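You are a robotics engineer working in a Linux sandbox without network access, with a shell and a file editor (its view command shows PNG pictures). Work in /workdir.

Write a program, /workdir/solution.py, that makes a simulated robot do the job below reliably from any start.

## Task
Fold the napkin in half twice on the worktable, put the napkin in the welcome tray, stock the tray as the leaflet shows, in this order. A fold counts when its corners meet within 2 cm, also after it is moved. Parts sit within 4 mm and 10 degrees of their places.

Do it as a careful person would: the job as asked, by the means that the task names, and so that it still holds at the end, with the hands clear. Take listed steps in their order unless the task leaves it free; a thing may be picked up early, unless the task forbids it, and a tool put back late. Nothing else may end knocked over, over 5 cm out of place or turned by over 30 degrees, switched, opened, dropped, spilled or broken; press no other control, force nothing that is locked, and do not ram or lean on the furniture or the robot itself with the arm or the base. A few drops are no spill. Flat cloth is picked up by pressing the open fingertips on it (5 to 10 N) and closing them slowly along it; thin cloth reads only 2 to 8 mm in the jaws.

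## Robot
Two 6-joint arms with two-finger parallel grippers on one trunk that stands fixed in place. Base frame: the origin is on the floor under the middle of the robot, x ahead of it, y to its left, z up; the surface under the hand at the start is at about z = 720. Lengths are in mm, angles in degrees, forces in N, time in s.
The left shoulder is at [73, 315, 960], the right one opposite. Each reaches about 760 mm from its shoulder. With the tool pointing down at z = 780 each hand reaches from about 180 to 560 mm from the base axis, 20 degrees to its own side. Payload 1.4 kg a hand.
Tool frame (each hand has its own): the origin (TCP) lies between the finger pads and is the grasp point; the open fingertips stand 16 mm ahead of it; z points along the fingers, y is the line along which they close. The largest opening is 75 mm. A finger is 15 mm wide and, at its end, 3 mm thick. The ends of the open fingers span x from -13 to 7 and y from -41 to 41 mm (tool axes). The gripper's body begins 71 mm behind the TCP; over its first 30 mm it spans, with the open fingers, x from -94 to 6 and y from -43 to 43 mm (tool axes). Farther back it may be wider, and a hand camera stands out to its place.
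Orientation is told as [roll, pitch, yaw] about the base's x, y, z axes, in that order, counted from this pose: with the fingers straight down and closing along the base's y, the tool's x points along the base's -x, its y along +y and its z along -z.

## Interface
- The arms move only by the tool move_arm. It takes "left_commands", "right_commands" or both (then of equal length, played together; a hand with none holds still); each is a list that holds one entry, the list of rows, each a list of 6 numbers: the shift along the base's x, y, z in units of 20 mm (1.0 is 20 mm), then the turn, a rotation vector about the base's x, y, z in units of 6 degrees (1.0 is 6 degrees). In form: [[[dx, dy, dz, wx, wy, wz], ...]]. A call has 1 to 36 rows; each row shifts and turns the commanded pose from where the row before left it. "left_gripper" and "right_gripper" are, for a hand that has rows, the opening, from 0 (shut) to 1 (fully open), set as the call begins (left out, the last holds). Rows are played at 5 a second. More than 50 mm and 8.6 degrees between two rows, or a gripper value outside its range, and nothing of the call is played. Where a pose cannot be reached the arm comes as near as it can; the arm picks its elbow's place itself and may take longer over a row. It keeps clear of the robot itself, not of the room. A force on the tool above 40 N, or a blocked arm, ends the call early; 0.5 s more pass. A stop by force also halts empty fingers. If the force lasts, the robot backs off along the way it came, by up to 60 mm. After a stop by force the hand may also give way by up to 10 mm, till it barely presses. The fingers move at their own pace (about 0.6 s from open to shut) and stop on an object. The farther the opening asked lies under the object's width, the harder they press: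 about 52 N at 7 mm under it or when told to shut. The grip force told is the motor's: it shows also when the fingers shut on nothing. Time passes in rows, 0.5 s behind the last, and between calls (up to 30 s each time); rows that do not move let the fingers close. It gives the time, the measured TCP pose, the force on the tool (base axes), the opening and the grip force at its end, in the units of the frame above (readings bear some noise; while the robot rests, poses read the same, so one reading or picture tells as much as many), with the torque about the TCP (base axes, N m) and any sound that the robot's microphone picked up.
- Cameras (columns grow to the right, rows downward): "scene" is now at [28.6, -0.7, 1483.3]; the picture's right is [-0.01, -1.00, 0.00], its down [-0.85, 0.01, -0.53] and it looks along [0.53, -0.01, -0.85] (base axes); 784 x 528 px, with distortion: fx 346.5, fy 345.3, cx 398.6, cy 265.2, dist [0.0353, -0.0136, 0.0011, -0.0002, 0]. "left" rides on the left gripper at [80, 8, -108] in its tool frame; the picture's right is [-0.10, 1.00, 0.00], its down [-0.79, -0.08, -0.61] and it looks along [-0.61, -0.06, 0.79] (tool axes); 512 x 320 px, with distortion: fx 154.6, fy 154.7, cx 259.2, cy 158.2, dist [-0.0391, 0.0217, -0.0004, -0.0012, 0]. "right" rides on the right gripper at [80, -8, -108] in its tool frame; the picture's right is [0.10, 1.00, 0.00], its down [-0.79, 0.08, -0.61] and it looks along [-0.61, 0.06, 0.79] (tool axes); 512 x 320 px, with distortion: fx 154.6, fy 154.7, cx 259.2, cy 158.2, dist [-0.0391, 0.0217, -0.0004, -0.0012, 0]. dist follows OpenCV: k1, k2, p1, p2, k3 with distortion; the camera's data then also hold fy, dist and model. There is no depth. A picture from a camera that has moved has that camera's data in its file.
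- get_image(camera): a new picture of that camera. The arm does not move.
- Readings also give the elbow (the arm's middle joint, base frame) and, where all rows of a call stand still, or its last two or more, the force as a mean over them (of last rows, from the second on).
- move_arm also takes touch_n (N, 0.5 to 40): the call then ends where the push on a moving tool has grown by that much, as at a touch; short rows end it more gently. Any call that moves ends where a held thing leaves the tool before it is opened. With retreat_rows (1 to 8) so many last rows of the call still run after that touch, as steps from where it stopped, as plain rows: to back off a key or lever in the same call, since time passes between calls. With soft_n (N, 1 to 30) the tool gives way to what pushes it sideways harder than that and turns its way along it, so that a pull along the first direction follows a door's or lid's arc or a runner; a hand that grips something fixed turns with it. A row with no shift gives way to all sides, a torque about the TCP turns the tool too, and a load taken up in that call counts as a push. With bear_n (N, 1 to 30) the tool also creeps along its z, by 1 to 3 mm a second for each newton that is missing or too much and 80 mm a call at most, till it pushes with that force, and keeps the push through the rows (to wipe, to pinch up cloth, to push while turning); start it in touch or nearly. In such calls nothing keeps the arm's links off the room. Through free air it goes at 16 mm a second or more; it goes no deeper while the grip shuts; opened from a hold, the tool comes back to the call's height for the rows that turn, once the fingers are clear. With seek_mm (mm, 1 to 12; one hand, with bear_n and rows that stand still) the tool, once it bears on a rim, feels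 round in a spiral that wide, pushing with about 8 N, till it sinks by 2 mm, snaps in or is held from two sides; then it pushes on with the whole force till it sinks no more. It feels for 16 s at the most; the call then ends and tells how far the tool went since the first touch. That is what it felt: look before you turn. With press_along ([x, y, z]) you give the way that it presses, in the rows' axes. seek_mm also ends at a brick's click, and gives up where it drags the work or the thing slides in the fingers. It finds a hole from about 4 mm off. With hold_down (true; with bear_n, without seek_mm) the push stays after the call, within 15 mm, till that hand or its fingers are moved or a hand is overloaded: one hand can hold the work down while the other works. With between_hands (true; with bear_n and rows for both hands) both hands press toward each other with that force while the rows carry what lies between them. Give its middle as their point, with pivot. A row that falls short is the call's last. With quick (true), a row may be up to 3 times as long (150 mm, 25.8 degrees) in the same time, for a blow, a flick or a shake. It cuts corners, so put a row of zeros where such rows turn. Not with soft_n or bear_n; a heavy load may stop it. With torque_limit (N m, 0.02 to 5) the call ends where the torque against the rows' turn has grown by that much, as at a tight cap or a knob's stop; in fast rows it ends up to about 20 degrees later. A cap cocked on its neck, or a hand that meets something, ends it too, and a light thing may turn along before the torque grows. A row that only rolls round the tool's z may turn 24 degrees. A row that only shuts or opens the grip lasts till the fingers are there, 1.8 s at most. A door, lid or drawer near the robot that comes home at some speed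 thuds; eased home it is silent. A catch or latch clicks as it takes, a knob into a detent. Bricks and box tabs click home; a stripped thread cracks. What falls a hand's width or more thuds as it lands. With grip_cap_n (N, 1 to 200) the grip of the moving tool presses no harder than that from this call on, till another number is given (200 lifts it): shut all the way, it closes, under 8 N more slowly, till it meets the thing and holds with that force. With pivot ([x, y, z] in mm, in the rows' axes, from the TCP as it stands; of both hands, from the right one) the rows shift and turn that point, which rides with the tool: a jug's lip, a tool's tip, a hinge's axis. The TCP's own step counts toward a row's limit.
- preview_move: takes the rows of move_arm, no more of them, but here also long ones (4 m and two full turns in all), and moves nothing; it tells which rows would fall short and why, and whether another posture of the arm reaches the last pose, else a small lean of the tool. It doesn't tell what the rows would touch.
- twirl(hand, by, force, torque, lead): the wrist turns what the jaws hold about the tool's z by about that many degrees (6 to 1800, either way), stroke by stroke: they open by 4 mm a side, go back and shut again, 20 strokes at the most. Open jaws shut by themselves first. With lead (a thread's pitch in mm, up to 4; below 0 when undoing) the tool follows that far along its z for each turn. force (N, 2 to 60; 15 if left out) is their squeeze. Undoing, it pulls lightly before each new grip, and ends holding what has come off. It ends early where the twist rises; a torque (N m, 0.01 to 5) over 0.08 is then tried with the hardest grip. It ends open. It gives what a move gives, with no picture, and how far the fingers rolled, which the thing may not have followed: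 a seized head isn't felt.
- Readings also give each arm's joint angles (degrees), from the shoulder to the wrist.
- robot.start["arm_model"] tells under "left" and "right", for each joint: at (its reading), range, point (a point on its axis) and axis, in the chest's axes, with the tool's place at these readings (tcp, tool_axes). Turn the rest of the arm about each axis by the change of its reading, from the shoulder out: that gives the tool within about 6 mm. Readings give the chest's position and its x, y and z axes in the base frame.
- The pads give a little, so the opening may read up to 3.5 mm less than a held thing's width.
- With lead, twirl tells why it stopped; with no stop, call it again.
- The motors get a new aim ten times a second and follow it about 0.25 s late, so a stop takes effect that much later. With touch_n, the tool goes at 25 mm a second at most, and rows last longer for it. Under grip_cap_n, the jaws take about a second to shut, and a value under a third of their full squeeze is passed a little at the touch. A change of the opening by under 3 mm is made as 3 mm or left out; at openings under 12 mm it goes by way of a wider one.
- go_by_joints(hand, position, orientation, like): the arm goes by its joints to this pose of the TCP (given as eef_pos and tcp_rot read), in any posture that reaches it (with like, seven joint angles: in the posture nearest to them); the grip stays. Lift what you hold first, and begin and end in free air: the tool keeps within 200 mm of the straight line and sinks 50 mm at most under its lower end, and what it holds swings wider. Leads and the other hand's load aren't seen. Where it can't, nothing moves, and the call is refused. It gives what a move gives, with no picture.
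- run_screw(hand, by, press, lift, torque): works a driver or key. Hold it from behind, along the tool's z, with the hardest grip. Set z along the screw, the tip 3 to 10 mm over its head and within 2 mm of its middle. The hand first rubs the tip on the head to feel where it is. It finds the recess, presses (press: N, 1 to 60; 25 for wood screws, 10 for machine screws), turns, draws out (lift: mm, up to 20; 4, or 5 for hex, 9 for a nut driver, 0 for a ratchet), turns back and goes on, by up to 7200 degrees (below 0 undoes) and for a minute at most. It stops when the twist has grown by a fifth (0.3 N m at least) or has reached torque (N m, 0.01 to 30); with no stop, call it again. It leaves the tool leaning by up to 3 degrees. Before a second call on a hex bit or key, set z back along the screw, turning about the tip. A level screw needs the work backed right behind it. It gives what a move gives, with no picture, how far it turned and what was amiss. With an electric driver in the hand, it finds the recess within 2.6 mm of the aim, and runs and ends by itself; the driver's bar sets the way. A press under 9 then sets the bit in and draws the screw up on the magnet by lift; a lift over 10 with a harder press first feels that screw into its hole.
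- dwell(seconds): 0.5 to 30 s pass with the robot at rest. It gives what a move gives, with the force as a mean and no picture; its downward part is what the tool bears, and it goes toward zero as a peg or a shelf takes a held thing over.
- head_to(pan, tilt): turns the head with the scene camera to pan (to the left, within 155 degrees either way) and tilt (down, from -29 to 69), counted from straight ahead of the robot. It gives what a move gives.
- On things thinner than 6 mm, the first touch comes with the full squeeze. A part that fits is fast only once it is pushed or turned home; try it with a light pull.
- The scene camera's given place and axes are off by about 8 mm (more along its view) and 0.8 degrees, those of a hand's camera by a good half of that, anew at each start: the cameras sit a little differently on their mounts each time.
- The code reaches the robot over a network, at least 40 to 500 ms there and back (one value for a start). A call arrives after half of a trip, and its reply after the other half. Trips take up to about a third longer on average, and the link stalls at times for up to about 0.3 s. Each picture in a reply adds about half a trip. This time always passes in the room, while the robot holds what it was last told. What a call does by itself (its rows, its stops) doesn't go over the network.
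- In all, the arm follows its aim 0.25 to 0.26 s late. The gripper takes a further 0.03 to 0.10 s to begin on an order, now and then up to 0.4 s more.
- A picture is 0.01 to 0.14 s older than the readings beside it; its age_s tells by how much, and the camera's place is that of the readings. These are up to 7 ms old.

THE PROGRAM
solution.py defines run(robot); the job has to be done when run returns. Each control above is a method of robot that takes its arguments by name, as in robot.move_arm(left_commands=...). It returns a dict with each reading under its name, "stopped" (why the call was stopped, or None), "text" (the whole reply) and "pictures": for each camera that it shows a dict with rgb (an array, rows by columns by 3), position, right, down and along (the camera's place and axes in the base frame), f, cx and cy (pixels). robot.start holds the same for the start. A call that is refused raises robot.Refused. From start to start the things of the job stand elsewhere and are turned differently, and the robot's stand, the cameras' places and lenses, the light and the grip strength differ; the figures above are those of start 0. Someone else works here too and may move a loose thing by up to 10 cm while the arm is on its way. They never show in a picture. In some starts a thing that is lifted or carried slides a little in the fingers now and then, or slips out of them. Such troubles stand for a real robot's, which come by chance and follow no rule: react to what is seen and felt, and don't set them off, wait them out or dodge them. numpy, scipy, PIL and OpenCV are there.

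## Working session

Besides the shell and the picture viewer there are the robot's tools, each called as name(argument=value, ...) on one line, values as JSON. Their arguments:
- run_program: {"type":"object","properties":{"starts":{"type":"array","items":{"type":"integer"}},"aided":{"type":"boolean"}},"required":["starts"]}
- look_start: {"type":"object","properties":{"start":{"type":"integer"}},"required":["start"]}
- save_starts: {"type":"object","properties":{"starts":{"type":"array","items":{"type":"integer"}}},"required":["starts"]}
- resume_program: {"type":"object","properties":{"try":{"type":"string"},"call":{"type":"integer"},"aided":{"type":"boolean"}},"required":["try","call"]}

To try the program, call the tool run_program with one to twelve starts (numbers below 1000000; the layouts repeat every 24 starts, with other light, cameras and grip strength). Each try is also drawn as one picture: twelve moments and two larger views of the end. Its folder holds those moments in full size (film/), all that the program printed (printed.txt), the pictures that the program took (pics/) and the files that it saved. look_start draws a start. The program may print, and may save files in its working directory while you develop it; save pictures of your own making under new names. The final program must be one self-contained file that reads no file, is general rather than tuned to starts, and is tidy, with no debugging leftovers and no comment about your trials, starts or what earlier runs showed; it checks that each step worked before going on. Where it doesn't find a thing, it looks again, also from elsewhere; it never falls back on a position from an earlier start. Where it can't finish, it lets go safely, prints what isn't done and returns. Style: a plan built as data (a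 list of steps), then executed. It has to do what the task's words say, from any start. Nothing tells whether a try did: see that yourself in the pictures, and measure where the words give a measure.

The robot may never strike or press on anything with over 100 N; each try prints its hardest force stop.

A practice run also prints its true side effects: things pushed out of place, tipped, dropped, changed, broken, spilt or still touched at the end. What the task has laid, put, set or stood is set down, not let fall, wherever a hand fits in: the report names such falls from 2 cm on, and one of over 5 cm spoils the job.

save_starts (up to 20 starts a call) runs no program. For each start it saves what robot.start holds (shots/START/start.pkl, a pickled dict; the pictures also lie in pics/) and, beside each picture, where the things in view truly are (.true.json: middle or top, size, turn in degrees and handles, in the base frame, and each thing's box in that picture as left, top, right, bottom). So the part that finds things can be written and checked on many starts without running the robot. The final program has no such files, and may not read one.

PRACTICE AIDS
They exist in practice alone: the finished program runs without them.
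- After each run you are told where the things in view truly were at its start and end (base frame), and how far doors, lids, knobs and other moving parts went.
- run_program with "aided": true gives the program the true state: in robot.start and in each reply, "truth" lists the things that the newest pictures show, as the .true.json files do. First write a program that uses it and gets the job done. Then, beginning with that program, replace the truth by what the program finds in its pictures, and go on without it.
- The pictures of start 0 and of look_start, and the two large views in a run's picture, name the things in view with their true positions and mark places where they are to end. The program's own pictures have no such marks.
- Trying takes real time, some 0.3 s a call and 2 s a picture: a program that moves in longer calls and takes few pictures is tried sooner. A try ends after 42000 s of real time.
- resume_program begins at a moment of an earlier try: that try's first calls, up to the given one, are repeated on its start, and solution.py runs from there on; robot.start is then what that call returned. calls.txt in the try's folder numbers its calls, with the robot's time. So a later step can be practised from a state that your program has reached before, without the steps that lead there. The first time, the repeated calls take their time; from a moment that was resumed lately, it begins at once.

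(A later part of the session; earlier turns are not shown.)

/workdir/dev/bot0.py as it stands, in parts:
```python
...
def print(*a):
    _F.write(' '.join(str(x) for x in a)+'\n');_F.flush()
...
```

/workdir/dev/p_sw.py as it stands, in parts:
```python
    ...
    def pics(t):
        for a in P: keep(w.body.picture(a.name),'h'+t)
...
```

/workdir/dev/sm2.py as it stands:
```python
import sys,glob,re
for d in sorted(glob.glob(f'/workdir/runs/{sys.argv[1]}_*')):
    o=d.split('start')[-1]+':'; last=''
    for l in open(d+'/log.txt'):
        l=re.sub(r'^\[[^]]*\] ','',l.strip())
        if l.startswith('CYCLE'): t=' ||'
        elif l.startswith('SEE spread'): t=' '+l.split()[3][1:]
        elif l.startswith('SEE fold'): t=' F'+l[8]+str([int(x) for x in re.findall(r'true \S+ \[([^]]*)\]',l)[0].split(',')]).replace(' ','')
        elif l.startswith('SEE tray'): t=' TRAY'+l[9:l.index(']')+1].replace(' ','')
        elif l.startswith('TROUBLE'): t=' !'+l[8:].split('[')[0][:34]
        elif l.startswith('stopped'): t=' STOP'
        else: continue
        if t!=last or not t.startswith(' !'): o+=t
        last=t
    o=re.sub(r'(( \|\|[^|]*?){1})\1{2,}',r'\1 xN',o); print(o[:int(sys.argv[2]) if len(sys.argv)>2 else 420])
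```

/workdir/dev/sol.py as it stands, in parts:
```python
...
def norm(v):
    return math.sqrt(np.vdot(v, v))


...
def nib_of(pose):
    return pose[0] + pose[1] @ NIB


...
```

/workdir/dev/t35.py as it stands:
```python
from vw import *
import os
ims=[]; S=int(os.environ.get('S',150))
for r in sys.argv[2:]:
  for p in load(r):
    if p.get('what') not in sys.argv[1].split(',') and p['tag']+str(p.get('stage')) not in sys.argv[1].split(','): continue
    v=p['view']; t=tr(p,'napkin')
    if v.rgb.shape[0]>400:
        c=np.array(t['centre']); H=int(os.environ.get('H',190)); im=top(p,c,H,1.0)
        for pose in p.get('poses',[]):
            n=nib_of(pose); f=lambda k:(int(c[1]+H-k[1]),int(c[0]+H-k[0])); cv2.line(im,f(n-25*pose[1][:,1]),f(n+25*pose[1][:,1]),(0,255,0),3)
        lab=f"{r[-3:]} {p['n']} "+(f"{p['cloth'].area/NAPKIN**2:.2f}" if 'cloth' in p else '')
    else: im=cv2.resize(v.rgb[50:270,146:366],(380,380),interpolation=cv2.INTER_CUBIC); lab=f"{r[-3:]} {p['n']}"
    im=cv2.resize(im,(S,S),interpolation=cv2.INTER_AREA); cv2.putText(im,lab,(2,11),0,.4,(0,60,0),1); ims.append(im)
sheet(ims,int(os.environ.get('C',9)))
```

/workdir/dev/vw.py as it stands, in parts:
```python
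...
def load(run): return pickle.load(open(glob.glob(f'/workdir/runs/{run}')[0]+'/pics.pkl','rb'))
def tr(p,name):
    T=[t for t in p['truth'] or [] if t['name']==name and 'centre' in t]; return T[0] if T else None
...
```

run_program(starts=[216,217,218,219,221,226,230,232,234,237,239,225], aided=true)

```text
start 216: the program ran to its end; ended at 743 s after 312 calls; force stops 0; side effects: none; picture: runs/041_start216/film.png
truly, at the start (base frame, mm): napkin middle [457.0, 40.0, 742.0], its own corners [[462.0, 38.0, 720.0], [503.0, -40.0, 725.0], [401.0, 6.0, 721.0], [464.0, 132.0, 721.0]], 20% lying open; worktable top [660.0, -5.0, 720.0], turned -90.0 degrees; welcome tray top [536.0, -276.0, 726.0], turned 166.0 degrees; welcome tray middle [521.0, -337.0, 734.0], turned 166.0 degrees; schnapps flask middle [333.0, 363.0, 790.0], turned -149.0 degrees; cranberry jam jar middle [661.0, 262.0, 740.0], turned -86.0 degrees; apricot jam jar middle [267.0, 301.0, 740.0], turned 87.0 degrees; little honey jar middle [602.0, 360.0, 753.0], turned -122.0 degrees; pewter cup middle [539.0, 404.0, 751.0], turned 52.0 degrees; pewter cup middle [424.0, 365.0, 751.0], turned -92.0 degrees; souvenir cow bell middle [422.0, 285.0, 757.0], turned -92.0 degrees; wooden heart middle [410.0, 481.0, 730.0], turned 179.0 degrees; pantry board middle [463.0, 324.0, 724.0], turned -92.0 degrees
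truly, at the end (base frame, mm): napkin middle [464.0, 35.0, 729.0], its own corners [[329.0, -10.0, 724.0], [511.0, -49.0, 721.0], [411.0, 50.0, 721.0], [401.0, 193.0, 721.0]], 53% lying open; worktable top [660.0, -5.0, 720.0], turned -90.0 degrees; welcome tray top [536.0, -276.0, 726.0], turned 166.0 degrees; welcome tray middle [521.0, -337.0, 734.0], turned 166.0 degrees; schnapps flask middle [333.0, 363.0, 790.0], turned -149.0 degrees; cranberry jam jar middle [661.0, 262.0, 740.0], turned -86.0 degrees; apricot jam jar middle [267.0, 301.0, 740.0], turned 87.0 degrees; little honey jar middle [602.0, 360.0, 753.0], turned -122.0 degrees; pewter cup middle [539.0, 404.0, 751.0], turned 52.0 degrees; pewter cup middle [424.0, 365.0, 751.0], turned -92.0 degrees; souvenir cow bell middle [422.0, 285.0, 757.0], turned -92.0 degrees; wooden heart middle [410.0, 481.0, 730.0], turned 179.0 degrees; pantry board middle [463.0, 324.0, 724.0], turned -92.0 degrees; welcome tray leaflet middle [821.0, -29.0, 853.0], turned -92.0 degrees

start 217: the program ran to its end; ended at 898 s after 300 calls; force stops 0; side effects: none; picture: runs/041_start217/film.png
truly, at the start (base frame, mm): napkin middle [457.0, -60.0, 742.0], its own corners [[462.0, -62.0, 720.0], [503.0, -140.0, 725.0], [401.0, -94.0, 721.0], [464.0, 32.0, 721.0]], 20% lying open; worktable top [660.0, -105.0, 720.0], turned -90.0 degrees; welcome tray top [431.0, -384.0, 726.0], turned -90.0 degrees; welcome tray middle [494.0, -384.0, 734.0], turned -90.0 degrees; schnapps flask middle [609.0, 392.0, 740.0], turned 180.0 degrees; cranberry jam jar middle [654.0, 196.0, 740.0], turned 95.0 degrees; apricot jam jar middle [322.0, 159.0, 753.0], turned 1.0 degrees; little honey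 jar middle [534.0, 312.0, 753.0], turned -153.0 degrees; pewter cup middle [360.0, 285.0, 751.0], turned 122.0 degrees; pewter cup middle [420.0, 270.0, 751.0], turned -90.0 degrees; souvenir cow bell middle [420.0, 190.0, 757.0], turned -90.0 degrees; wooden heart middle [369.0, 155.0, 759.0], turned 92.0 degrees; pantry board middle [460.0, 230.0, 724.0], turned -90.0 degrees
truly, at the end (base frame, mm): napkin middle [405.0, -8.0, 722.0], its own corners [[273.0, -164.0, 721.0], [499.0, -90.0, 721.0], [544.0, 144.0, 725.0], [261.0, 125.0, 726.0]], 92% lying open; worktable top [660.0, -105.0, 720.0], turned -90.0 degrees; welcome tray top [431.0, -384.0, 726.0], turned -90.0 degrees; welcome tray middle [494.0, -384.0, 734.0], turned -90.0 degrees; schnapps flask middle [609.0, 392.0, 740.0], turned 180.0 degrees; cranberry jam jar middle [654.0, 196.0, 740.0], turned 95.0 degrees; apricot jam jar middle [322.0, 159.0, 753.0], turned 1.0 degrees; little honey jar middle [534.0, 312.0, 753.0], turned -153.0 degrees; pewter cup middle [360.0, 285.0, 751.0], turned 122.0 degrees; pewter cup middle [420.0, 270.0, 751.0], turned -90.0 degrees; souvenir cow bell middle [420.0, 190.0, 757.0], turned -90.0 degrees; wooden heart middle [369.0, 155.0, 759.0], turned 92.0 degrees

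start 218: the program ran to its end; ended at 771 s after 275 calls; force stops 0; side effects: none; picture: runs/041_start218/film.png
truly, at the start (base frame, mm): napkin middle [507.0, 90.0, 742.0], its own corners [[512.0, 88.0, 720.0], [553.0, 10.0, 725.0], [451.0, 56.0, 721.0], [514.0, 182.0, 721.0]], 20% lying open; worktable top [710.0, 45.0, 720.0], turned -90.0 degrees; welcome tray top [589.0, -256.0, 726.0], turned 158.0 degrees; welcome tray middle [565.0, -314.0, 734.0], turned 158.0 degrees; schnapps flask middle [622.0, 447.0, 790.0], turned -78.0 degrees; cranberry jam jar middle [638.0, 369.0, 753.0], turned -78.0 degrees; apricot jam jar middle [387.0, 305.0, 753.0], turned -1.0 degrees; little honey jar middle [565.0, 354.0, 753.0], turned -78.0 degrees; pewter cup middle [501.0, 464.0, 751.0], turned 85.0 degrees; pewter cup middle [429.0, 436.0, 751.0], turned -13.0 degrees; souvenir cow bell middle [446.0, 292.0, 757.0], turned 97.0 degrees; wooden heart middle [394.0, 359.0, 759.0], turned -172.0 degrees; pantry board middle [522.0, 386.0, 724.0], turned -78.0 degrees
truly, at the end (base frame, mm): napkin middle [411.0, 90.0, 725.0], its own corners [[533.0, 240.0, 721.0], [501.0, 11.0, 726.0], [307.0, -34.0, 734.0], [325.0, 218.0, 721.0]], 72% lying open; worktable top [710.0, 45.0, 720.0], turned -90.0 degrees; welcome tray top [589.0, -256.0, 726.0], turned 158.0 degrees; welcome tray middle [565.0, -314.0, 734.0], turned 158.0 degrees; schnapps flask middle [622.0, 447.0, 790.0], turned -78.0 degrees; cranberry jam jar middle [638.0, 369.0, 753.0], turned -78.0 degrees; apricot jam jar middle [387.0, 305.0, 753.0], turned -1.0 degrees; little honey jar middle [565.0, 354.0, 753.0], turned -78.0 degrees; pewter cup middle [501.0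, 464.0, 751.0], turned 85.0 degrees; pewter cup middle [429.0, 436.0, 751.0], turned -13.0 degrees; souvenir cow bell middle [446.0, 292.0, 757.0], turned 97.0 degrees; wooden heart middle [394.0, 359.0, 759.0], turned -172.0 degrees

start 219: the program ran to its end; ended at 878 s after 323 calls; force stops 0; side effects: none; picture: runs/041_start219/film.png
truly, at the start (base frame, mm): napkin middle [457.0, 40.0, 742.0], its own corners [[462.0, 38.0, 720.0], [503.0, -40.0, 725.0], [401.0, 6.0, 721.0], [464.0, 132.0, 721.0]], 20% lying open; worktable top [660.0, -5.0, 720.0], turned -90.0 degrees; welcome tray top [536.0, -342.0, 726.0], turned 124.0 degrees; welcome tray middle [484.0, -378.0, 734.0], turned 124.0 degrees; schnapps flask middle [494.0, 492.0, 740.0], turned -1.0 degrees; cranberry jam jar middle [652.0, 255.0, 740.0], turned 93.0 degrees; apricot jam jar middle [351.0, 200.0, 740.0], turned 1.0 degrees; little honey jar middle [495.0, 290.0, 753.0], turned -90.0 degrees; pewter cup middle [495.0, 370.0, 751.0], turned -90.0 degrees; pewter cup middle [367.0, 412.0, 751.0], turned 123.0 degrees; souvenir cow bell middle [420.0, 290.0, 757.0], turned -90.0 degrees; wooden heart middle [280.0, 363.0, 730.0], turned 129.0 degrees; pantry board middle [460.0, 330.0, 724.0], turned -90.0 degrees
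truly, at the end (base frame, mm): napkin middle [442.0, 39.0, 724.0], its own corners [[585.0, 177.0, 722.0], [310.0, 163.0, 730.0], [305.0, -115.0, 725.0], [579.0, -66.0, 721.0]], 87% lying open; worktable top [660.0, -5.0, 720.0], turned -90.0 degrees; welcome tray top [536.0, -342.0, 726.0], turned 124.0 degrees; welcome tray middle [484.0, -378.0, 734.0], turned 124.0 degrees; schnapps flask middle [494.0, 492.0, 740.0], turned -1.0 degrees; cranberry jam jar middle [652.0, 255.0, 740.0], turned 93.0 degrees; apricot jam jar middle [351.0, 200.0, 740.0], turned 1.0 degrees; little honey jar middle [495.0, 290.0, 753.0], turned -90.0 degrees; pewter cup middle [495.0, 370.0, 751.0], turned -90.0 degrees; souvenir cow bell middle [420.0, 290.0, 757.0], turned -90.0 degrees; wooden heart middle [280.0, 363.0, 730.0], turned 129.0 degrees; pantry board middle [460.0, 330.0, 724.0], turned -90.0 degrees; welcome tray leaflet middle [783.0, 50.0, 853.0], turned -88.0 degrees

start 221: the program ran to its end; ended at 683 s after 264 calls; force stops 0; side effects: none; picture: runs/041_start221/film.png
truly, at the start (base frame, mm): napkin middle [457.0, 40.0, 742.0], its own corners [[462.0, 38.0, 720.0], [503.0, -40.0, 725.0], [401.0, 6.0, 721.0], [464.0, 132.0, 721.0]], 20% lying open; worktable top [660.0, -5.0, 720.0], turned -90.0 degrees; welcome tray top [485.0, -279.0, 726.0], turned 180.0 degrees; welcome tray middle [485.0, -342.0, 734.0], turned 180.0 degrees; schnapps flask middle [541.0, 495.0, 740.0], turned 1.0 degrees; cranberry jam jar middle [592.0, 264.0, 753.0], turned -176.0 degrees; apricot jam jar middle [258.0, 251.0, 739.0], turned 107.0 degrees; little honey jar middle [644.0, 383.0, 740.0], turned -89.0 degrees; pewter cup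 middle [487.0, 371.0, 751.0], turned -88.0 degrees; pewter cup middle [398.0, 463.0, 736.0], turned -8.0 degrees; souvenir cow bell middle [415.0, 288.0, 757.0], turned -88.0 degrees; wooden heart middle [311.0, 468.0, 730.0], turned 8.0 degrees; pantry board middle [454.0, 329.0, 724.0], turned -88.0 degrees
truly, at the end (base frame, mm): napkin middle [379.0, 26.0, 726.0], its own corners [[303.0, 202.0, 727.0], [466.0, -14.0, 747.0], [287.0, -137.0, 740.0], [500.0, 16.0, 721.0]], 46% lying open; worktable top [660.0, -5.0, 720.0], turned -90.0 degrees; welcome tray top [485.0, -279.0, 726.0], turned 180.0 degrees; welcome tray middle [485.0, -342.0, 734.0], turned 180.0 degrees; schnapps flask middle [541.0, 495.0, 740.0], turned 1.0 degrees; cranberry jam jar middle [592.0, 264.0, 753.0], turned -176.0 degrees; apricot jam jar middle [258.0, 251.0, 739.0], turned 107.0 degrees; little honey jar middle [644.0, 383.0, 740.0], turned -89.0 degrees; pewter cup middle [487.0, 371.0, 751.0], turned -88.0 degrees; pewter cup middle [398.0, 463.0, 736.0], turned -8.0 degrees; souvenir cow bell middle [415.0, 288.0, 757.0], turned -88.0 degrees; wooden heart middle [311.0, 468.0, 730.0], turned 8.0 degrees

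start 226: the program ran to its end; ended at 735 s after 309 calls; force stops 0; side effects: none; picture: runs/041_start226/film.png
truly, at the start (base frame, mm): napkin middle [507.0, -10.0, 742.0], its own corners [[512.0, -12.0, 720.0], [553.0, -90.0, 725.0], [451.0, -44.0, 721.0], [514.0, 82.0, 721.0]], 20% lying open; worktable top [710.0, -55.0, 720.0], turned -90.0 degrees; welcome tray top [593.0, -430.0, 726.0], turned 83.0 degrees; welcome tray middle [530.0, -422.0, 734.0], turned 83.0 degrees; schnapps flask middle [624.0, 436.0, 740.0], turned 179.0 degrees; cranberry jam jar middle [652.0, 237.0, 753.0], turned -150.0 degrees; apricot jam jar middle [380.0, 210.0, 753.0], turned -137.0 degrees; little honey jar middle [545.0, 240.0, 753.0], turned -90.0 degrees; pewter cup middle [712.0, 300.0, 736.0], turned -105.0 degrees; pewter cup middle [471.0, 343.0, 751.0], turned 57.0 degrees; souvenir cow bell middle [314.0, 311.0, 736.0], turned -90.0 degrees; wooden heart middle [353.0, 429.0, 730.0], turned -170.0 degrees; pantry board middle [510.0, 280.0, 724.0], turned -90.0 degrees
truly, at the end (base frame, mm): napkin middle [450.0, 4.0, 724.0], its own corners [[321.0, -65.0, 727.0], [333.0, 123.0, 747.0], [599.0, 143.0, 722.0], [572.0, -133.0, 735.0]], 83% lying open; worktable top [710.0, -55.0, 720.0], turned -90.0 degrees; welcome tray top [593.0, -430.0, 726.0], turned 83.0 degrees; welcome tray middle [530.0, -422.0, 734.0], turned 83.0 degrees; schnapps flask middle [624.0, 436.0, 740.0], turned 179.0 degrees; cranberry jam jar middle [652.0, 237.0, 753.0], turned -150.0 degrees; apricot jam jar middle [380.0, 210.0, 753.0], turned -137.0 degrees; little honey jar middle [545.0, 240.0, 753.0], turned -90.0 degrees; pewter cup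 middle [712.0, 300.0, 736.0], turned -105.0 degrees; pewter cup middle [471.0, 343.0, 751.0], turned 57.0 degrees; souvenir cow bell middle [314.0, 311.0, 736.0], turned -90.0 degrees; wooden heart middle [353.0, 429.0, 730.0], turned -170.0 degrees

start 230: the program ran to its end; ended at 862 s after 293 calls; force stops 0; side effects: none; picture: runs/041_start230/film.png
truly, at the start (base frame, mm): napkin middle [407.0, 90.0, 742.0], its own corners [[412.0, 88.0, 720.0], [453.0, 10.0, 725.0], [351.0, 56.0, 721.0], [414.0, 182.0, 721.0]], 20% lying open; worktable top [610.0, 45.0, 720.0], turned -90.0 degrees; welcome tray top [616.0, -349.0, 726.0], turned 78.0 degrees; welcome tray middle [554.0, -336.0, 734.0], turned 78.0 degrees; schnapps flask middle [561.0, 532.0, 740.0], turned -4.0 degrees; cranberry jam jar middle [539.0, 293.0, 753.0], turned -7.0 degrees; apricot jam jar middle [273.0, 306.0, 753.0], turned 5.0 degrees; little honey jar middle [439.0, 336.0, 753.0], turned -92.0 degrees; pewter cup middle [518.0, 502.0, 736.0], turned 0.0 degrees; pewter cup middle [367.0, 419.0, 751.0], turned -92.0 degrees; souvenir cow bell middle [265.0, 375.0, 757.0], turned -2.0 degrees; wooden heart middle [297.0, 422.0, 759.0], turned -92.0 degrees; pantry board middle [405.0, 378.0, 724.0], turned -92.0 degrees
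truly, at the end (base frame, mm): napkin middle [394.0, -7.0, 732.0], its own corners [[306.0, -103.0, 728.0], [304.0, -90.0, 722.0], [520.0, 51.0, 721.0], [518.0, 42.0, 727.0]], 32% lying open; worktable top [610.0, 45.0, 720.0], turned -90.0 degrees; welcome tray top [616.0, -349.0, 726.0], turned 78.0 degrees; welcome tray middle [554.0, -336.0, 734.0], turned 78.0 degrees; schnapps flask middle [561.0, 532.0, 740.0], turned -4.0 degrees; cranberry jam jar middle [539.0, 293.0, 753.0], turned -7.0 degrees; apricot jam jar middle [273.0, 306.0, 753.0], turned 5.0 degrees; little honey jar middle [439.0, 336.0, 753.0], turned -92.0 degrees; pewter cup middle [518.0, 502.0, 736.0], turned 0.0 degrees; pewter cup middle [367.0, 419.0, 751.0], turned -92.0 degrees; souvenir cow bell middle [265.0, 375.0, 757.0], turned -2.0 degrees; wooden heart middle [297.0, 422.0, 759.0], turned -92.0 degrees; welcome tray leaflet middle [758.0, 45.0, 853.0], turned -84.0 degrees; pantry board middle [405.0, 378.0, 724.0], turned -92.0 degrees

start 232: the program ran to its end; ended at 844 s after 315 calls; force stops 0; side effects: none; picture: runs/041_start232/film.png
truly, at the start (base frame, mm): napkin middle [407.0, 40.0, 742.0], its own corners [[412.0, 38.0, 720.0], [453.0, -40.0, 725.0], [351.0, 6.0, 721.0], [414.0, 132.0, 721.0]], 20% lying open; worktable top [610.0, -5.0, 720.0], turned -90.0 degrees; welcome tray top [545.0, -390.0, 726.0], turned 104.0 degrees; welcome tray middle [483.0, -405.0, 734.0], turned 104.0 degrees; schnapps flask middle [539.0, 496.0, 740.0], turned 2.0 degrees; cranberry jam jar middle [551.0, 266.0, 753.0], turned 166.0 degrees; apricot jam jar middle [261.0, 265.0, 753.0], turned -21.0 degrees; little honey jar middle [445.0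, 290.0, 753.0], turned -90.0 degrees; pewter cup middle [278.0, 411.0, 751.0], turned 143.0 degrees; pewter cup middle [370.0, 370.0, 751.0], turned -90.0 degrees; souvenir cow bell middle [370.0, 290.0, 757.0], turned -90.0 degrees; wooden heart middle [267.0, 329.0, 759.0], turned -140.0 degrees; pantry board middle [410.0, 330.0, 724.0], turned -90.0 degrees; welcome tray leaflet middle [719.0, 55.0, 853.0], turned -87.0 degrees
truly, at the end (base frame, mm): napkin middle [294.0, 7.0, 723.0], its own corners [[347.0, -134.0, 725.0], [334.0, 132.0, 735.0], [372.0, 157.0, 724.0], [349.0, -106.0, 732.0]], 52% lying open; worktable top [610.0, -5.0, 720.0], turned -90.0 degrees; welcome tray top [545.0, -390.0, 726.0], turned 104.0 degrees; welcome tray middle [483.0, -405.0, 734.0], turned 104.0 degrees; schnapps flask middle [539.0, 496.0, 740.0], turned 2.0 degrees; cranberry jam jar middle [551.0, 266.0, 753.0], turned 166.0 degrees; apricot jam jar middle [261.0, 265.0, 753.0], turned -21.0 degrees; little honey jar middle [445.0, 290.0, 753.0], turned -90.0 degrees; pewter cup middle [278.0, 411.0, 751.0], turned 143.0 degrees; pewter cup middle [370.0, 370.0, 751.0], turned -90.0 degrees; souvenir cow bell middle [370.0, 290.0, 757.0], turned -90.0 degrees; wooden heart middle [267.0, 329.0, 759.0], turned -140.0 degrees
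truly, parts that move: entrance door lever turns from 0 (shut) to 35 (open) degrees: -0 at the start, -0 to -0 on the way, -0 at the end

start 234: the program ran to its end; ended at 809 s after 304 calls; force stops 0; side effects: none; picture: runs/041_start234/film.png
truly, at the start (base frame, mm): napkin middle [457.0, 40.0, 742.0], its own corners [[462.0, 38.0, 720.0], [503.0, -40.0, 725.0], [401.0, 6.0, 721.0], [464.0, 132.0, 721.0]], 20% lying open; worktable top [660.0, -5.0, 720.0], turned -90.0 degrees; welcome tray top [477.0, -402.0, 726.0], turned 14.0 degrees; welcome tray middle [462.0, -341.0, 734.0], turned 14.0 degrees; schnapps flask middle [398.0, 492.0, 740.0], turned 4.0 degrees; cranberry jam jar middle [559.0, 401.0, 753.0], turned 155.0 degrees; apricot jam jar middle [326.0, 255.0, 753.0], turned -78.0 degrees; little honey jar middle [495.0, 294.0, 753.0], turned -88.0 degrees; pewter cup middle [492.0, 374.0, 751.0], turned -88.0 degrees; pewter cup middle [601.0, 328.0, 751.0], turned -132.0 degrees; souvenir cow bell middle [420.0, 291.0, 757.0], turned -88.0 degrees; wooden heart middle [339.0, 343.0, 759.0], turned 8.0 degrees; pantry board middle [458.0, 332.0, 724.0], turned -88.0 degrees
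truly, at the end (base frame, mm): napkin middle [416.0, -10.0, 727.0], its own corners [[365.0, 97.0, 721.0], [388.0, 100.0, 724.0], [310.0, 21.0, 721.0], [330.0, -125.0, 722.0]], 36% lying open; worktable top [660.0, -5.0, 720.0], turned -90.0 degrees; welcome tray top [477.0, -402.0, 726.0], turned 14.0 degrees; welcome tray middle [462.0, -341.0, 734.0], turned 14.0 degrees; schnapps flask middle [398.0, 492.0, 740.0], turned 4.0 degrees; cranberry jam jar middle [559.0, 401.0, 753.0], turned 155.0 degrees; apricot jam jar middle [326.0, 255.0, 753.0], turned -78.0 degrees; little honey jar middle [495.0, 294.0, 753.0], turned -88.0 degrees; pewter cup middle [492.0, 374.0, 751.0], turned -88.0 degrees; pewter cup middle [601.0, 328.0, 751.0], turned -132.0 degrees; souvenir cow bell middle [420.0, 291.0, 757.0], turned -88.0 degrees; wooden heart middle [339.0, 343.0, 759.0], turned 8.0 degrees

start 237: the program ran to its end; ended at 803 s after 296 calls; force stops 0; side effects: none; picture: runs/041_start237/film.png
truly, at the start (base frame, mm): napkin middle [457.0, 90.0, 742.0], its own corners [[462.0, 88.0, 720.0], [503.0, 10.0, 725.0], [401.0, 56.0, 721.0], [464.0, 182.0, 721.0]], 20% lying open; worktable top [660.0, 45.0, 720.0], turned -90.0 degrees; welcome tray top [414.0, -233.0, 726.0], turned -84.0 degrees; welcome tray middle [476.0, -227.0, 734.0], turned -84.0 degrees; schnapps flask middle [650.0, 537.0, 740.0], turned -29.0 degrees; cranberry jam jar middle [659.0, 307.0, 740.0], turned 88.0 degrees; apricot jam jar middle [350.0, 340.0, 753.0], turned -90.0 degrees; little honey jar middle [495.0, 340.0, 753.0], turned -90.0 degrees; pewter cup middle [505.0, 513.0, 736.0], turned -2.0 degrees; pewter cup middle [420.0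, 420.0, 751.0], turned -90.0 degrees; souvenir cow bell middle [420.0, 340.0, 757.0], turned -90.0 degrees; wooden heart middle [328.0, 401.0, 759.0], turned -170.0 degrees; pantry board middle [460.0, 380.0, 724.0], turned -90.0 degrees
truly, at the end (base frame, mm): napkin middle [457.0, 138.0, 723.0], its own corners [[572.0, -4.0, 733.0], [590.0, 264.0, 721.0], [325.0, 294.0, 728.0], [310.0, 3.0, 731.0]], 87% lying open; worktable top [660.0, 45.0, 720.0], turned -90.0 degrees; welcome tray top [414.0, -233.0, 726.0], turned -84.0 degrees; welcome tray middle [476.0, -227.0, 734.0], turned -84.0 degrees; schnapps flask middle [650.0, 537.0, 740.0], turned -29.0 degrees; cranberry jam jar middle [659.0, 307.0, 740.0], turned 88.0 degrees; apricot jam jar middle [350.0, 340.0, 753.0], turned -90.0 degrees; little honey jar middle [495.0, 340.0, 753.0], turned -90.0 degrees; pewter cup middle [505.0, 513.0, 736.0], turned -2.0 degrees; pewter cup middle [420.0, 420.0, 751.0], turned -90.0 degrees; souvenir cow bell middle [420.0, 340.0, 757.0], turned -90.0 degrees; wooden heart middle [328.0, 401.0, 759.0], turned -170.0 degrees; pantry board middle [460.0, 380.0, 724.0], turned -90.0 degrees; welcome tray leaflet middle [804.0, -9.0, 853.0], turned -83.0 degrees

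start 239: the program ran to its end; ended at 729 s after 300 calls; force stops 0; side effects: none; picture: runs/041_start239/film.png
truly, at the start (base frame, mm): napkin middle [457.0, -10.0, 742.0], its own corners [[462.0, -12.0, 720.0], [503.0, -90.0, 725.0], [401.0, -44.0, 721.0], [464.0, 82.0, 721.0]], 20% lying open; worktable top [660.0, -55.0, 720.0], turned -90.0 degrees; welcome tray top [659.0, -459.0, 726.0], turned 76.0 degrees; welcome tray middle [598.0, -443.0, 734.0], turned 76.0 degrees; schnapps flask middle [585.0, 361.0, 790.0], turned 56.0 degrees; cranberry jam jar middle [659.0, 256.0, 740.0], turned 86.0 degrees; apricot jam jar middle [326.0, 237.0, 753.0], turned -28.0 degrees; little honey jar middle [495.0, 240.0, 753.0], turned -90.0 degrees; pewter cup middle [495.0, 320.0, 751.0], turned -90.0 degrees; pewter cup middle [398.0, 348.0, 751.0], turned -89.0 degrees; souvenir cow bell middle [458.0, 421.0, 736.0], turned -5.0 degrees; wooden heart middle [340.0, 342.0, 759.0], turned 108.0 degrees; pantry board middle [460.0, 280.0, 724.0], turned -90.0 degrees
truly, at the end (base frame, mm): napkin middle [412.0, 42.0, 724.0], its own corners [[497.0, 178.0, 721.0], [292.0, 135.0, 738.0], [275.0, -91.0, 721.0], [548.0, -95.0, 721.0]], 80% lying open; worktable top [660.0, -55.0, 720.0], turned -90.0 degrees; welcome tray top [659.0, -459.0, 726.0], turned 76.0 degrees; welcome tray middle [598.0, -443.0, 734.0], turned 76.0 degrees; schnapps flask middle [585.0, 361.0, 790.0], turned 56.0 degrees; cranberry jam jar middle [659.0, 256.0, 740.0], turned 86.0 degrees; apricot jam jar middle [326.0, 237.0, 753.0], turned -28.0 degrees; little honey jar middle [495.0, 240.0, 753.0], turned -90.0 degrees; pewter cup middle [495.0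, 320.0, 751.0], turned -90.0 degrees; pewter cup middle [398.0, 348.0, 751.0], turned -89.0 degrees; souvenir cow bell middle [458.0, 421.0, 736.0], turned -5.0 degrees; wooden heart middle [340.0, 342.0, 759.0], turned 108.0 degrees

start 225: the program ran to its end; ended at 801 s after 314 calls; force stops 0; side effects: none; picture: runs/041_start225/film.png
truly, at the start (base frame, mm): napkin middle [507.0, -110.0, 742.0], its own corners [[512.0, -112.0, 720.0], [553.0, -190.0, 725.0], [451.0, -144.0, 721.0], [514.0, -18.0, 721.0]], 20% lying open; worktable top [710.0, -155.0, 720.0], turned -90.0 degrees; welcome tray top [520.0, -568.0, 726.0], turned -16.0 degrees; welcome tray middle [537.0, -507.0, 734.0], turned -16.0 degrees; schnapps flask middle [644.0, 270.0, 790.0], turned 3.0 degrees; cranberry jam jar middle [699.0, 158.0, 740.0], turned 92.0 degrees; apricot jam jar middle [399.0, 180.0, 753.0], turned -168.0 degrees; little honey jar middle [541.0, 152.0, 753.0], turned -90.0 degrees; pewter cup middle [548.0, 261.0, 751.0], turned -29.0 degrees; pewter cup middle [380.0, 58.0, 736.0], turned 178.0 degrees; souvenir cow bell middle [466.0, 153.0, 757.0], turned -90.0 degrees; wooden heart middle [369.0, 243.0, 759.0], turned 150.0 degrees; pantry board middle [507.0, 193.0, 724.0], turned -90.0 degrees
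truly, at the end (base frame, mm): napkin middle [396.0, -117.0, 719.0], its own corners [[546.0, 15.0, 726.0], [306.0, -1.0, 721.0], [290.0, -248.0, 666.0], [509.0, -273.0, 721.0]], 81% lying open; worktable top [710.0, -155.0, 720.0], turned -90.0 degrees; welcome tray top [520.0, -568.0, 726.0], turned -16.0 degrees; welcome tray middle [537.0, -507.0, 734.0], turned -16.0 degrees; schnapps flask middle [644.0, 270.0, 790.0], turned 3.0 degrees; cranberry jam jar middle [699.0, 158.0, 740.0], turned 92.0 degrees; apricot jam jar middle [399.0, 180.0, 753.0], turned -168.0 degrees; little honey jar middle [541.0, 152.0, 753.0], turned -90.0 degrees; pewter cup middle [548.0, 261.0, 751.0], turned -29.0 degrees; pewter cup middle [376.0, 58.0, 736.0], turned 178.0 degrees; souvenir cow bell middle [466.0, 153.0, 757.0], turned -90.0 degrees; wooden heart middle [369.0, 243.0, 759.0], turned 150.0 degrees
```

```bash
cd /workdir/dev; python sm2.py 041 520 | cut -c1-520
```

```text
216: || .2 .46 !the napkin is not in the fingers  .45 !the napkin is not in the fingers  .46 .93 F1[289,286,21,26,288,289] !the napkin is not in the fingers || .37 .62 .89 .95 F1[289,286,27,19,304,271] !bad strip || .96 F1[291,285,12,13,296,280] F2[8,24,21,16,27,9] TRAY[3,34,39,10,42,8]
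217: || .19 .59 .74 !the napkin is not in the fingers  .75 !stopped in row 5 (left hand): the  .75 !stopped in row 5 (left hand): the  .75 .74 .88 .78 !stopped in row 5 (right hand): the || .77 .73 !stopped in row 5 (left hand): the  .74 .83 .89 !stopped in row 4 (left hand): the  .85 !the napkin is not in the fingers  .86 .92
218: || .2 .76 .93 F1[70,15,256,287,299,245] !bad strip !no unfold  || .48 .46 .43 .43 .35 .45 .63 .83 !the napkin is not in the fingers  .84 || .85 .7
219: || .2 .59 .71 !the napkin is not in the fingers  .7 .78 .87 !stopped in row 5 (right hand): the .88 .86 F1[24,17,274,280,294,259] !the napkin is not in the fingers || .33 .36 .56 !the napkin is not in the fingers  .59 .74 .89 F1[29,9,277,284,292,269] !bad strip
221: || .2 .58 .78 .64 .87 !stopped in row 4 (right hand): the .86 .83 !the napkin is not in the fingers  .83 .91 F1[255,279,18,20,267,266] !the napkin is not in the fingers || .31 .3 .46 .43
225: || .2 .54 .65 .8 .91 F1[12,27,288,263,285,266] !bad strip !no unfold  || .48 .95 F1[13,16,290,277,291,276] !there is no room to fold the napki || .45 .47 .65 !the napkin is not in the fingers  .64 .83 .85 !a hand fell short of its way  .85 .74
226: || .2 .41 !a hand fell short of its way  .28 !the napkin is not in the fingers  .28 .41 .43 .4 .9 !the napkin is not in the fingers  .91 !the napkin is not in the fingers  || .92 F1[19,12,289,282,286,287] F2[39,16,31,41,39,27] || .33 .58 !the napkin is not in the fingers  .63 !the napkin is not in the fingers  .62 .81
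230: || .2 !the napkin is not in the fingers  .2 .6 !a hand fell short of its way  .92 F1[18,5,282,279,283,279] F2[175,153,17,81,170,158] || .29 .63 !the napkin is not in the fingers  .64 !stopped in row 4 (left hand): the  .66 !a hand fell short of its way  .66 .39 .71 .9 F1[14,13,290,281,293,279] !the napkin is not in the fingers
232: || .2 .62 !stopped in row 5 (left hand): the  .64 !the napkin is not in the fingers  .64 .98 F1[287,275,5,19,292,271] F2[27,38,10,43,36,39] TRAY[31,20,8,46,39,22] || .46 .59 .71 .87 .93 F1[271,264,23,50,290,243] !bad strip !the napkin is not in the fingers  || .47 .5
234: || .2 .56 !stopped in row 5 (left hand): the  .55 .64 .89 .9 F1[8,21,284,279,289,273] F2[99,66,18,26,90,77] || .43 .62 !the napkin is not in the fingers  .6 .83 .95 F1[277,272,6,23,283,267] F2[23,147,111,225,94,232]
237: || .2 .62 .83 .72 .78 .8 .87 !stopped in row 5 (left hand): the  .86 .85 !the napkin is not in the fingers  || .86 !the napkin is not in the fingers  .85 .86 !stopped in row 5 (left hand): the  .87 !the napkin is not in the fingers  .88 F1[271,298,27,31,296,274] !bad strip
239: || .2 .41 !stopped in row 7 (left hand): the  .42 !the napkin is not in the fingers  .43 !the right hand cannot reach  .43 .41 !a hand fell short of its way  .27 .46 .6 !the fingers jammed on the table  || .58 .9 !stopped in row 3 (left hand): the  .2 .49 .35 .52 .76 .8
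```

```bash
cd /workdir/dev; cat > t40.py <<'E'
from vw import *
import re,collections
np.set_printoptions(precision=0,suppress=True,linewidth=200)
R=collections.defaultdict(list)
for d in sorted(glob.glob(f'/workdir/runs/{sys.argv[1]}_*')):
    Q=[p for p in pickle.load(open(d+'/pics.pkl','rb')) if 'cloth' in p]; L=open(d+'/log.txt').read().split('\n')
    for p,q in zip(Q,Q[1:]):
        if p['what']!='spread' or q['what']!='spread' or len(p.get('poses',[]))!=2: continue
        seg=[l for l in L if l.startswith('[') and p['n']<=int(l[1:].split()[0])<q['n']]
        if not any('STYLE' in l for l in seg) or any('NOTE' in l for l in seg): continue
        P_=p['P']; key=(P_['style'],P_['op'],P_['out']) if p.get('styled') else ('old',50,0)
        oc=np.array(tr(p,'napkin')['own_corners']); g=[nib_of(x) for x in p['poses']]; I=[np.linalg.norm(oc[:,:2]-x[:2],axis=1).argmin() for x in g]
        true=all(norm(oc[i,:2]-x[:2])<50 for i,x in zip(I,g)) and (I[0]-I[1])%2==1
        T=[l for l in seg if 'TROUBLE' in l]; res='ok' if not T else 'empty' if 'fingers' in T[0] else 'slip' if 'stopped' in T[0] else 'other'
        o2=np.array(tr(q,'napkin')['own_corners']); op=[2*I[0]-I[1],2*I[1]-I[0]]
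        R[key].append((res,true,tr(q,'napkin')['lies_open'],[norm(o2[i]-o2[j%4]) for i,j in zip(I,op)],norm(o2[I[0]]-o2[I[1]]),norm(o2[op[0]%4]-o2[op[1]%4])))
for k,v in sorted(R.items()):
    ok=[x for x in v if x[0]=='ok' and x[1]]
    print(k,dict(collections.Counter(x[0] for x in v)),'| true-corner lays:',' '.join(f'{x[2]:.2f}({x[3][0]:.0f},{x[3][1]:.0f},{x[4]:.0f})' for x in ok))
E
python t40.py 041 | cut -c1-520; python t36.py 041 2>&1 | cut -c1-175 | head -3; S=230 C=7 H=150 python t35.py htent2,hang2,fold2,tray ../runs/041_start{216,226,230,232,234} 2>&1 | tail -3
```

```text
('diag', 28, 6) {'empty': 13, 'ok': 8, 'slip': 6} | true-corner lays: 0.91(281,283,279) 0.74(222,276,199) 0.71(199,277,257) 0.89(280,286,249) 0.71(186,286,221) 0.65(212,289,158) 0.88(288,272,246) 0.90(282,221,251)
('old', 50, 0) {'ok': 52, 'slip': 2, 'other': 2, 'empty': 4} | true-corner lays: 0.80(225,280,192) 0.90(290,235,216) 0.92(270,282,269) 0.43(5,45,277) 0.46(12,216,269) 0.84(267,223,245) 0.57(266,156,256) 0.78(251,272,239) 0.65(162,245,263) 0.80(246,281,157) 0.95(287,283,283) 0.82(249,246,244) 0.86(236,274,251) 0.38(23,90,196) 0.70(252,291,178) 0.90(285,276,265) 0.87(255,273,258) 0.92(278,273,263) 0.87(264,281,279) 0.82(230,246,220) 0.77(249,229,225) 0.79(260,253,202) 0.86(280,271,238) 0.44(41,199,231) 0.59(148,234,1
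('par', 26, 6) {'ok': 10, 'empty': 1, 'slip': 4, 'other': 1} | true-corner lays: 0.92(251,276,284) 0.73(290,222,213) 0.85(256,229,253) 0.92(284,238,289) 0.82(273,240,263) 0.92(280,265,225) 0.46(271,217,263) 0.91(283,239,278) 0.97(286,288,286)
('par', 36, 6) {'empty': 1, 'ok': 15, 'other': 1} | true-corner lays: 0.94(276,274,269) 0.88(238,279,251) 0.72(209,199,253) 0.86(268,223,265) 0.85(253,249,202) 0.64(252,227,173) 0.87(280,253,214) 0.82(267,259,208) 0.92(276,287,275) 0.81(241,227,254) 0.88(282,277,246) 0.83(251,281,224) 0.80(278,264,227)
('par', 40, -8) {'ok': 3, 'other': 1} | true-corner lays: 0.74(280,234,174) 0.83(268,260,189) 0.58(80,214,234)
('perp', 30, 6) {'slip': 2, 'empty': 4, 'ok': 4, 'other': 1} | true-corner lays: 0.74(291,259,233) 0.94(284,282,271) 0.87(252,251,257)
Traceback (most recent call last):
  File "/workdir/dev/t36.py", line 11, in <module>
    note=[l for l in L if 'NOTE' in l and 'snap' in l and int(l[1:].split()[0])<p['n']][-1]; cyc=[l for l in L if 'CYCLE' in l and int(l[1:].split()[0])<p['n']][-1]
```

View /workdir/dev/a.png

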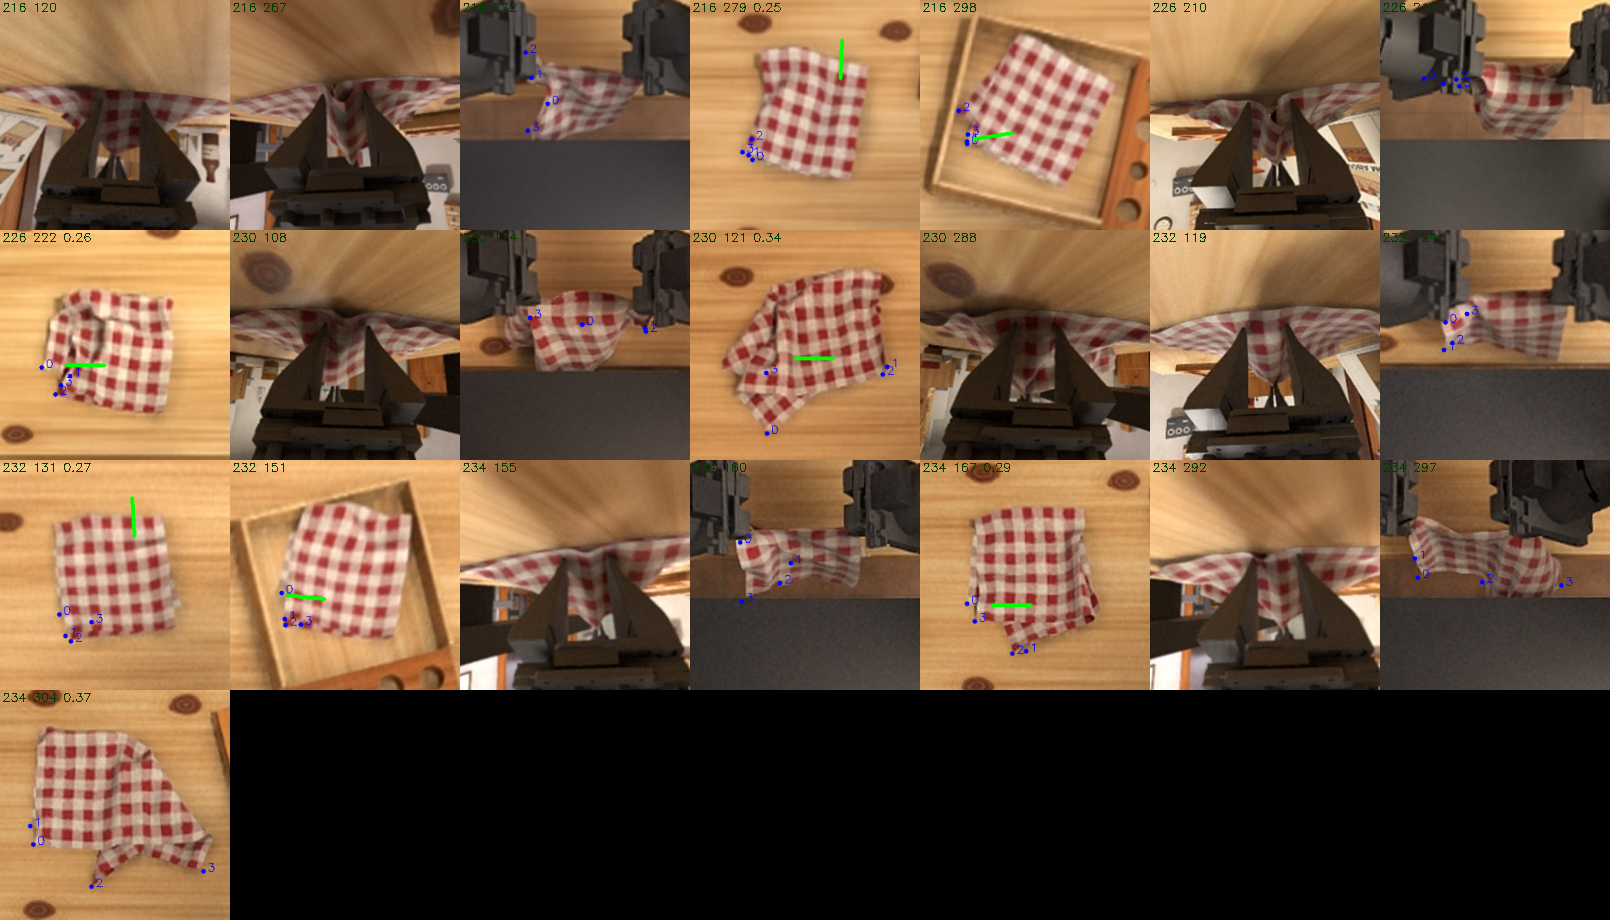

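```bash
cd /workdir/dev
ls ../runs | grep -E "^03[1-8]" | tr '\n' ' '; cat vw.py | head -c 1500; grep -h -E "VARIANT|SEE|NAP" ../runs/03[12]_*/log.txt | cut -c1-190 | tail -14; cat p_p1.py | head -c 4200
```

```text
031_start136 032_start136 033_start136 034_start136 035_start136 036_start136 037_start136 038_start136 import sys,pickle,glob; sys.path.insert(0,'/workdir/dev')
from sol import *
def load(run): return pickle.load(open(glob.glob(f'/workdir/runs/{run}')[0]+'/pics.pkl','rb'))
def tr(p,name):
    T=[t for t in p['truth'] or [] if t['name']==name and 'centre' in t]; return T[0] if T else None
def top(p,c,half=200,res=1.0,z=722,label='',mark=True):
    s=np.arange(half,-half,-res); x,y=np.meshgrid(c[0]+s,c[1]+s,indexing='ij'); v=p['view']
    P=np.stack([x,y,np.full(x.shape,z)],-1); uv=v.project(P)
    im=cv2.remap(v.rgb,uv[...,0].astype('f4'),uv[...,1].astype('f4'),cv2.INTER_CUBIC)
    t=tr(p,'napkin')
    if t and mark:
        for i,k in enumerate(t['own_corners']):
            k=v.p+(np.array(k)-v.p)*(z-v.p[2])/(k[2]-v.p[2]); q=(int((c[1]+half-k[1])/res),int((c[0]+half-k[0])/res))
            cv2.circle(im,q,3,(0,0,255),-1); cv2.putText(im,str(i),(q[0]+5,q[1]),0,.5,(0,0,255),1)
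    cv2.putText(im,label,(3,14),0,.5,(0,90,0),2); return im
def sheet(ims,cols,out='/workdir/dev/a.png'):
    h=max(i.shape[0] for i in ims);w=max(i.shape[1] for i in ims); W=np.zeros((h*((len(ims)+cols-1)//cols),w*cols,3),np.uint8)
    for k,i in enumerate(ims): W[k//cols*h:k//cols*h+i.shape[0],k%cols*w:k%cols*w+i.shape[1]]=i
    cv2.imwrite(out,W[...,::-1])
[1 0s 1r] SEE half area 0.51 sides [147. 292. 147. 287.] true 0.5 [7, 9, 290, 290, 294, 286] [10.  8.  5. 12.]
[10 201s 44r] NAP  768.0 0.46 [[290, 170, 756], [303, 168, 756], [284, -112, 725], [279, -108, 732]]
[12 205s 61r] NAP  855.0 0.28 [[286, 49, 837], [298, 47, 838], [284, -109, 725], [280, -104, 732]]
[14 209s 78r] NAP  754.0 0.22 [[278, -80, 731], [292, -77, 731], [285, -110, 721], [281, -108, 725]]
[21 222s 101r] NAP  746.0 0.23 [[269, -97, 730], [286, -83, 732], [284, -110, 721], [280, -108, 721]]
[21 222s 101r] SEE fold2 area 0.22 sides [126. 121. 164. 145.] true 0.23 [22, 4, 29, 18, 22, 28] [10. 12.  1.  1.]
[0 0s 0r] VARIANT dict(src='019_start136',op=46,inset=14,side=28,back=28,h=105,roll=35)
[1 0s 1r] NAP  735.0 0.5 [[280, 158, 730], [286, 154, 728], [279, -136, 725], [274, -132, 732]]
[1 0s 1r] SEE half area 0.51 sides [147. 292. 147. 287.] true 0.5 [7, 9, 290, 290, 294, 286] [10.  8.  5. 12.]
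[10 201s 40r] NAP  767.0 0.46 [[282, 153, 751], [293, 149, 755], [274, -109, 725], [259, -88, 727]]
[12 205s 56r] NAP  854.0 0.28 [[277, 31, 838], [288, 28, 843], [274, -109, 725], [260, -88, 727]]
[14 209s 77r] NAP  754.0 0.21 [[269, -91, 737], [280, -94, 743], [276, -112, 721], [262, -92, 725]]
[21 222s 107r] NAP  748.0 0.24 [[268, -158, 732], [286, -127, 734], [275, -111, 721], [262, -91, 727]]
[21 222s 107r] SEE fold2 area 0.23 sides [112. 117. 174. 158.] true 0.24 [36, 25, 23, 67, 49, 44] [12. 14.  1.  7.]
import sys; sys.path.insert(0,'/workdir/dev')
from hs import *
def pic(w,a,tag='hup'): keep(w.body.picture(a.name),tag)
def by_tip(p,R,op,s=-1): return p-R@np.array([0,s*(op/2+2),16.]),R
def tip(a,s=-1): return a.pose[0]+a.pose[1]@np.array([0,s*(a.opening/2+2),16.])
def fold1(w,C,end):
    a,b,c,d=C; R=a+143*unit(b-a); L=d+143*unit(c-d); u=unit(R-L); P={w.left:Pinch(L+17*u,bearing(u),44),w.right:Pinch(R-17*u,bearing(-u),44)}; apart=norm(P[w.left].grasp-P[w.right].grasp); start=end+195*X
    w.lay(w.plan_lay(P,[start+175*Z,start+150*Z,end+7*Z],Y,apart+10,[None]))
def fold2(w,V,S,way,f,rel,target):
    """S: closed corner at the right hem; way: along the strip; f: towards the open edge"""
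    A,B=w.left,w.right; yaw=bearing(f); op=V['aop']
    p=S+V['ain']*way+(V['adeep']-op/2)*f; pa=by_nib(p,tool(yaw-90,V['alean']))
    w.travel({A:w.raised(A,pa,60)},{A:op}); w.look(A); h={A:shifted(pa,12*Z)}; w.body.move({A:[h[A]]},pace=18); w.body.settle(h,within=1.5,rounds=3)
    w.body.move({A:[shifted(pa,-V['press']*Z)]},pace=8,pressing=True); n0=nib_of(A.pose); log('down',n0-p); pic(w,A)
    w.body.move({A:[shifted(A.pose,V['draw']*f)]},pace=6,pressing=True); log('drawn',nib_of(A.pose)-n0); pic(w,A); rel('drawn')
    w.body.grip({A:0},rows=7,grip_cap_n=60); log('shut',A.opening,nib_of(A.pose)-n0); pic(w,A); rel('ashut')
    pa=by_nib(p,tool(yaw-90,V['alean']+20)); top=shifted(pa,(op/2+V['afwd'])*f+V['ah']*Z); w.body.move({A:[top]},pace=12)
    op=V['op']; T=tool(yaw,0,V['roll']); mid=S+V['at']*f; out=by_tip(mid-22*way+V['z']*Z,T,op); inn=by_tip(mid+V['depth']*way+V['z']*Z,T,op)
    log('gap',w.gap({A:top,B:inn},op))
    w.travel({B:shifted(out,-70*way+50*Z)},{B:op}); w.look(B); w.overview(); rel('lifted')
    w.body.move({B:[out]},pace=12); w.body.settle({B:out},within=1.5,rounds=3,upright=1); pic(w,B); log('tip',tip(B)-mid)
    w.body.move({B:[inn]},pace=8); pic(w,B); log('tip',tip(B)-mid)
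    w.body.move({A:[shifted(pa,V['aback']*f+V['alow']*Z)]},pace=12); w.body.grip({A:20},rows=3); w.body.move({A:[w.raised(A,shifted(A.pose,20*way),50)]},pace=15); w.park(A); pic(w,B); rel('lies')
    w.body.grip({B:0},rows=6,grip_cap_n=60); pic(w,B); s=nib_of(B.pose); rel('shut')
    w.carry([{B:(at_height(s-V['drag']*way,765),T)}],pace=12,loaded=True); w.overview(); rel('drag'); s=nib_of(B.pose)
    e=target()-V['back']*way; stops=[]
    for t in np.linspace(0,1,9)[1:]:
        stops.append({B:(at_height(s+(e-s)*(1-np.cos(np.pi*t))/2,s[2]+(734-s[2])*t+V['h']*np.sin(np.pi*t)),tool(yaw,0,V['roll']-(V['roll']+V['end'])*t))})
    w.carry(stops[:5],pace=15,loaded=True); w.overview(); w.carry(stops[5:],pace=15,loaded=True); w.overview(); rel('end'); pic(w,B); log('end',nib_of(B.pose)-e,ypl(B.pose[1]))
    w.body.grip({B:16},rows=3); pic(w,B); w.body.move({B:[w.raised(B,shifted(B.pose,22*way),10),w.raised(B,shifted(B.pose,35*way),60)]},pace=10)
@guarded
def run(robot):
    V=variant()
    if V['src'].startswith('018'):
        w=resumed(NapkinWork,robot,f'/workdir/runs/{V["src"]}/flat.pkl'); see(w,'flat'); fold1(w,ccw(),np.array(V['place'])); cl=see(w,'half'); save(w,'half')
    else: w=resumed(NapkinWork,robot,f'/workdir/runs/{V["src"]}/half.pkl'); cl=see(w,'half')
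    S,F,G,H=cl.corners(); way=unit(H-S+G-F); f=np.cross(way,Z); C=ccw(); C=C[np.argsort(C[:,1])]; S=S+way*((C[:2].mean(0)-S)@way)
    def rel(tag): log('REL',tag,w.right.opening,((OC()-S)@np.array([way,f,Z]).T).round().astype(int).tolist())
    def target():
        C=ccw(); return C[np.argsort(C[:,1])][2:].mean(0)-(146-V['at'])*f
    rel('start'); fold2(w,V,S,way,f,rel,target); see(w,'fold2'); rel('final'); save(w,'quarter')
```

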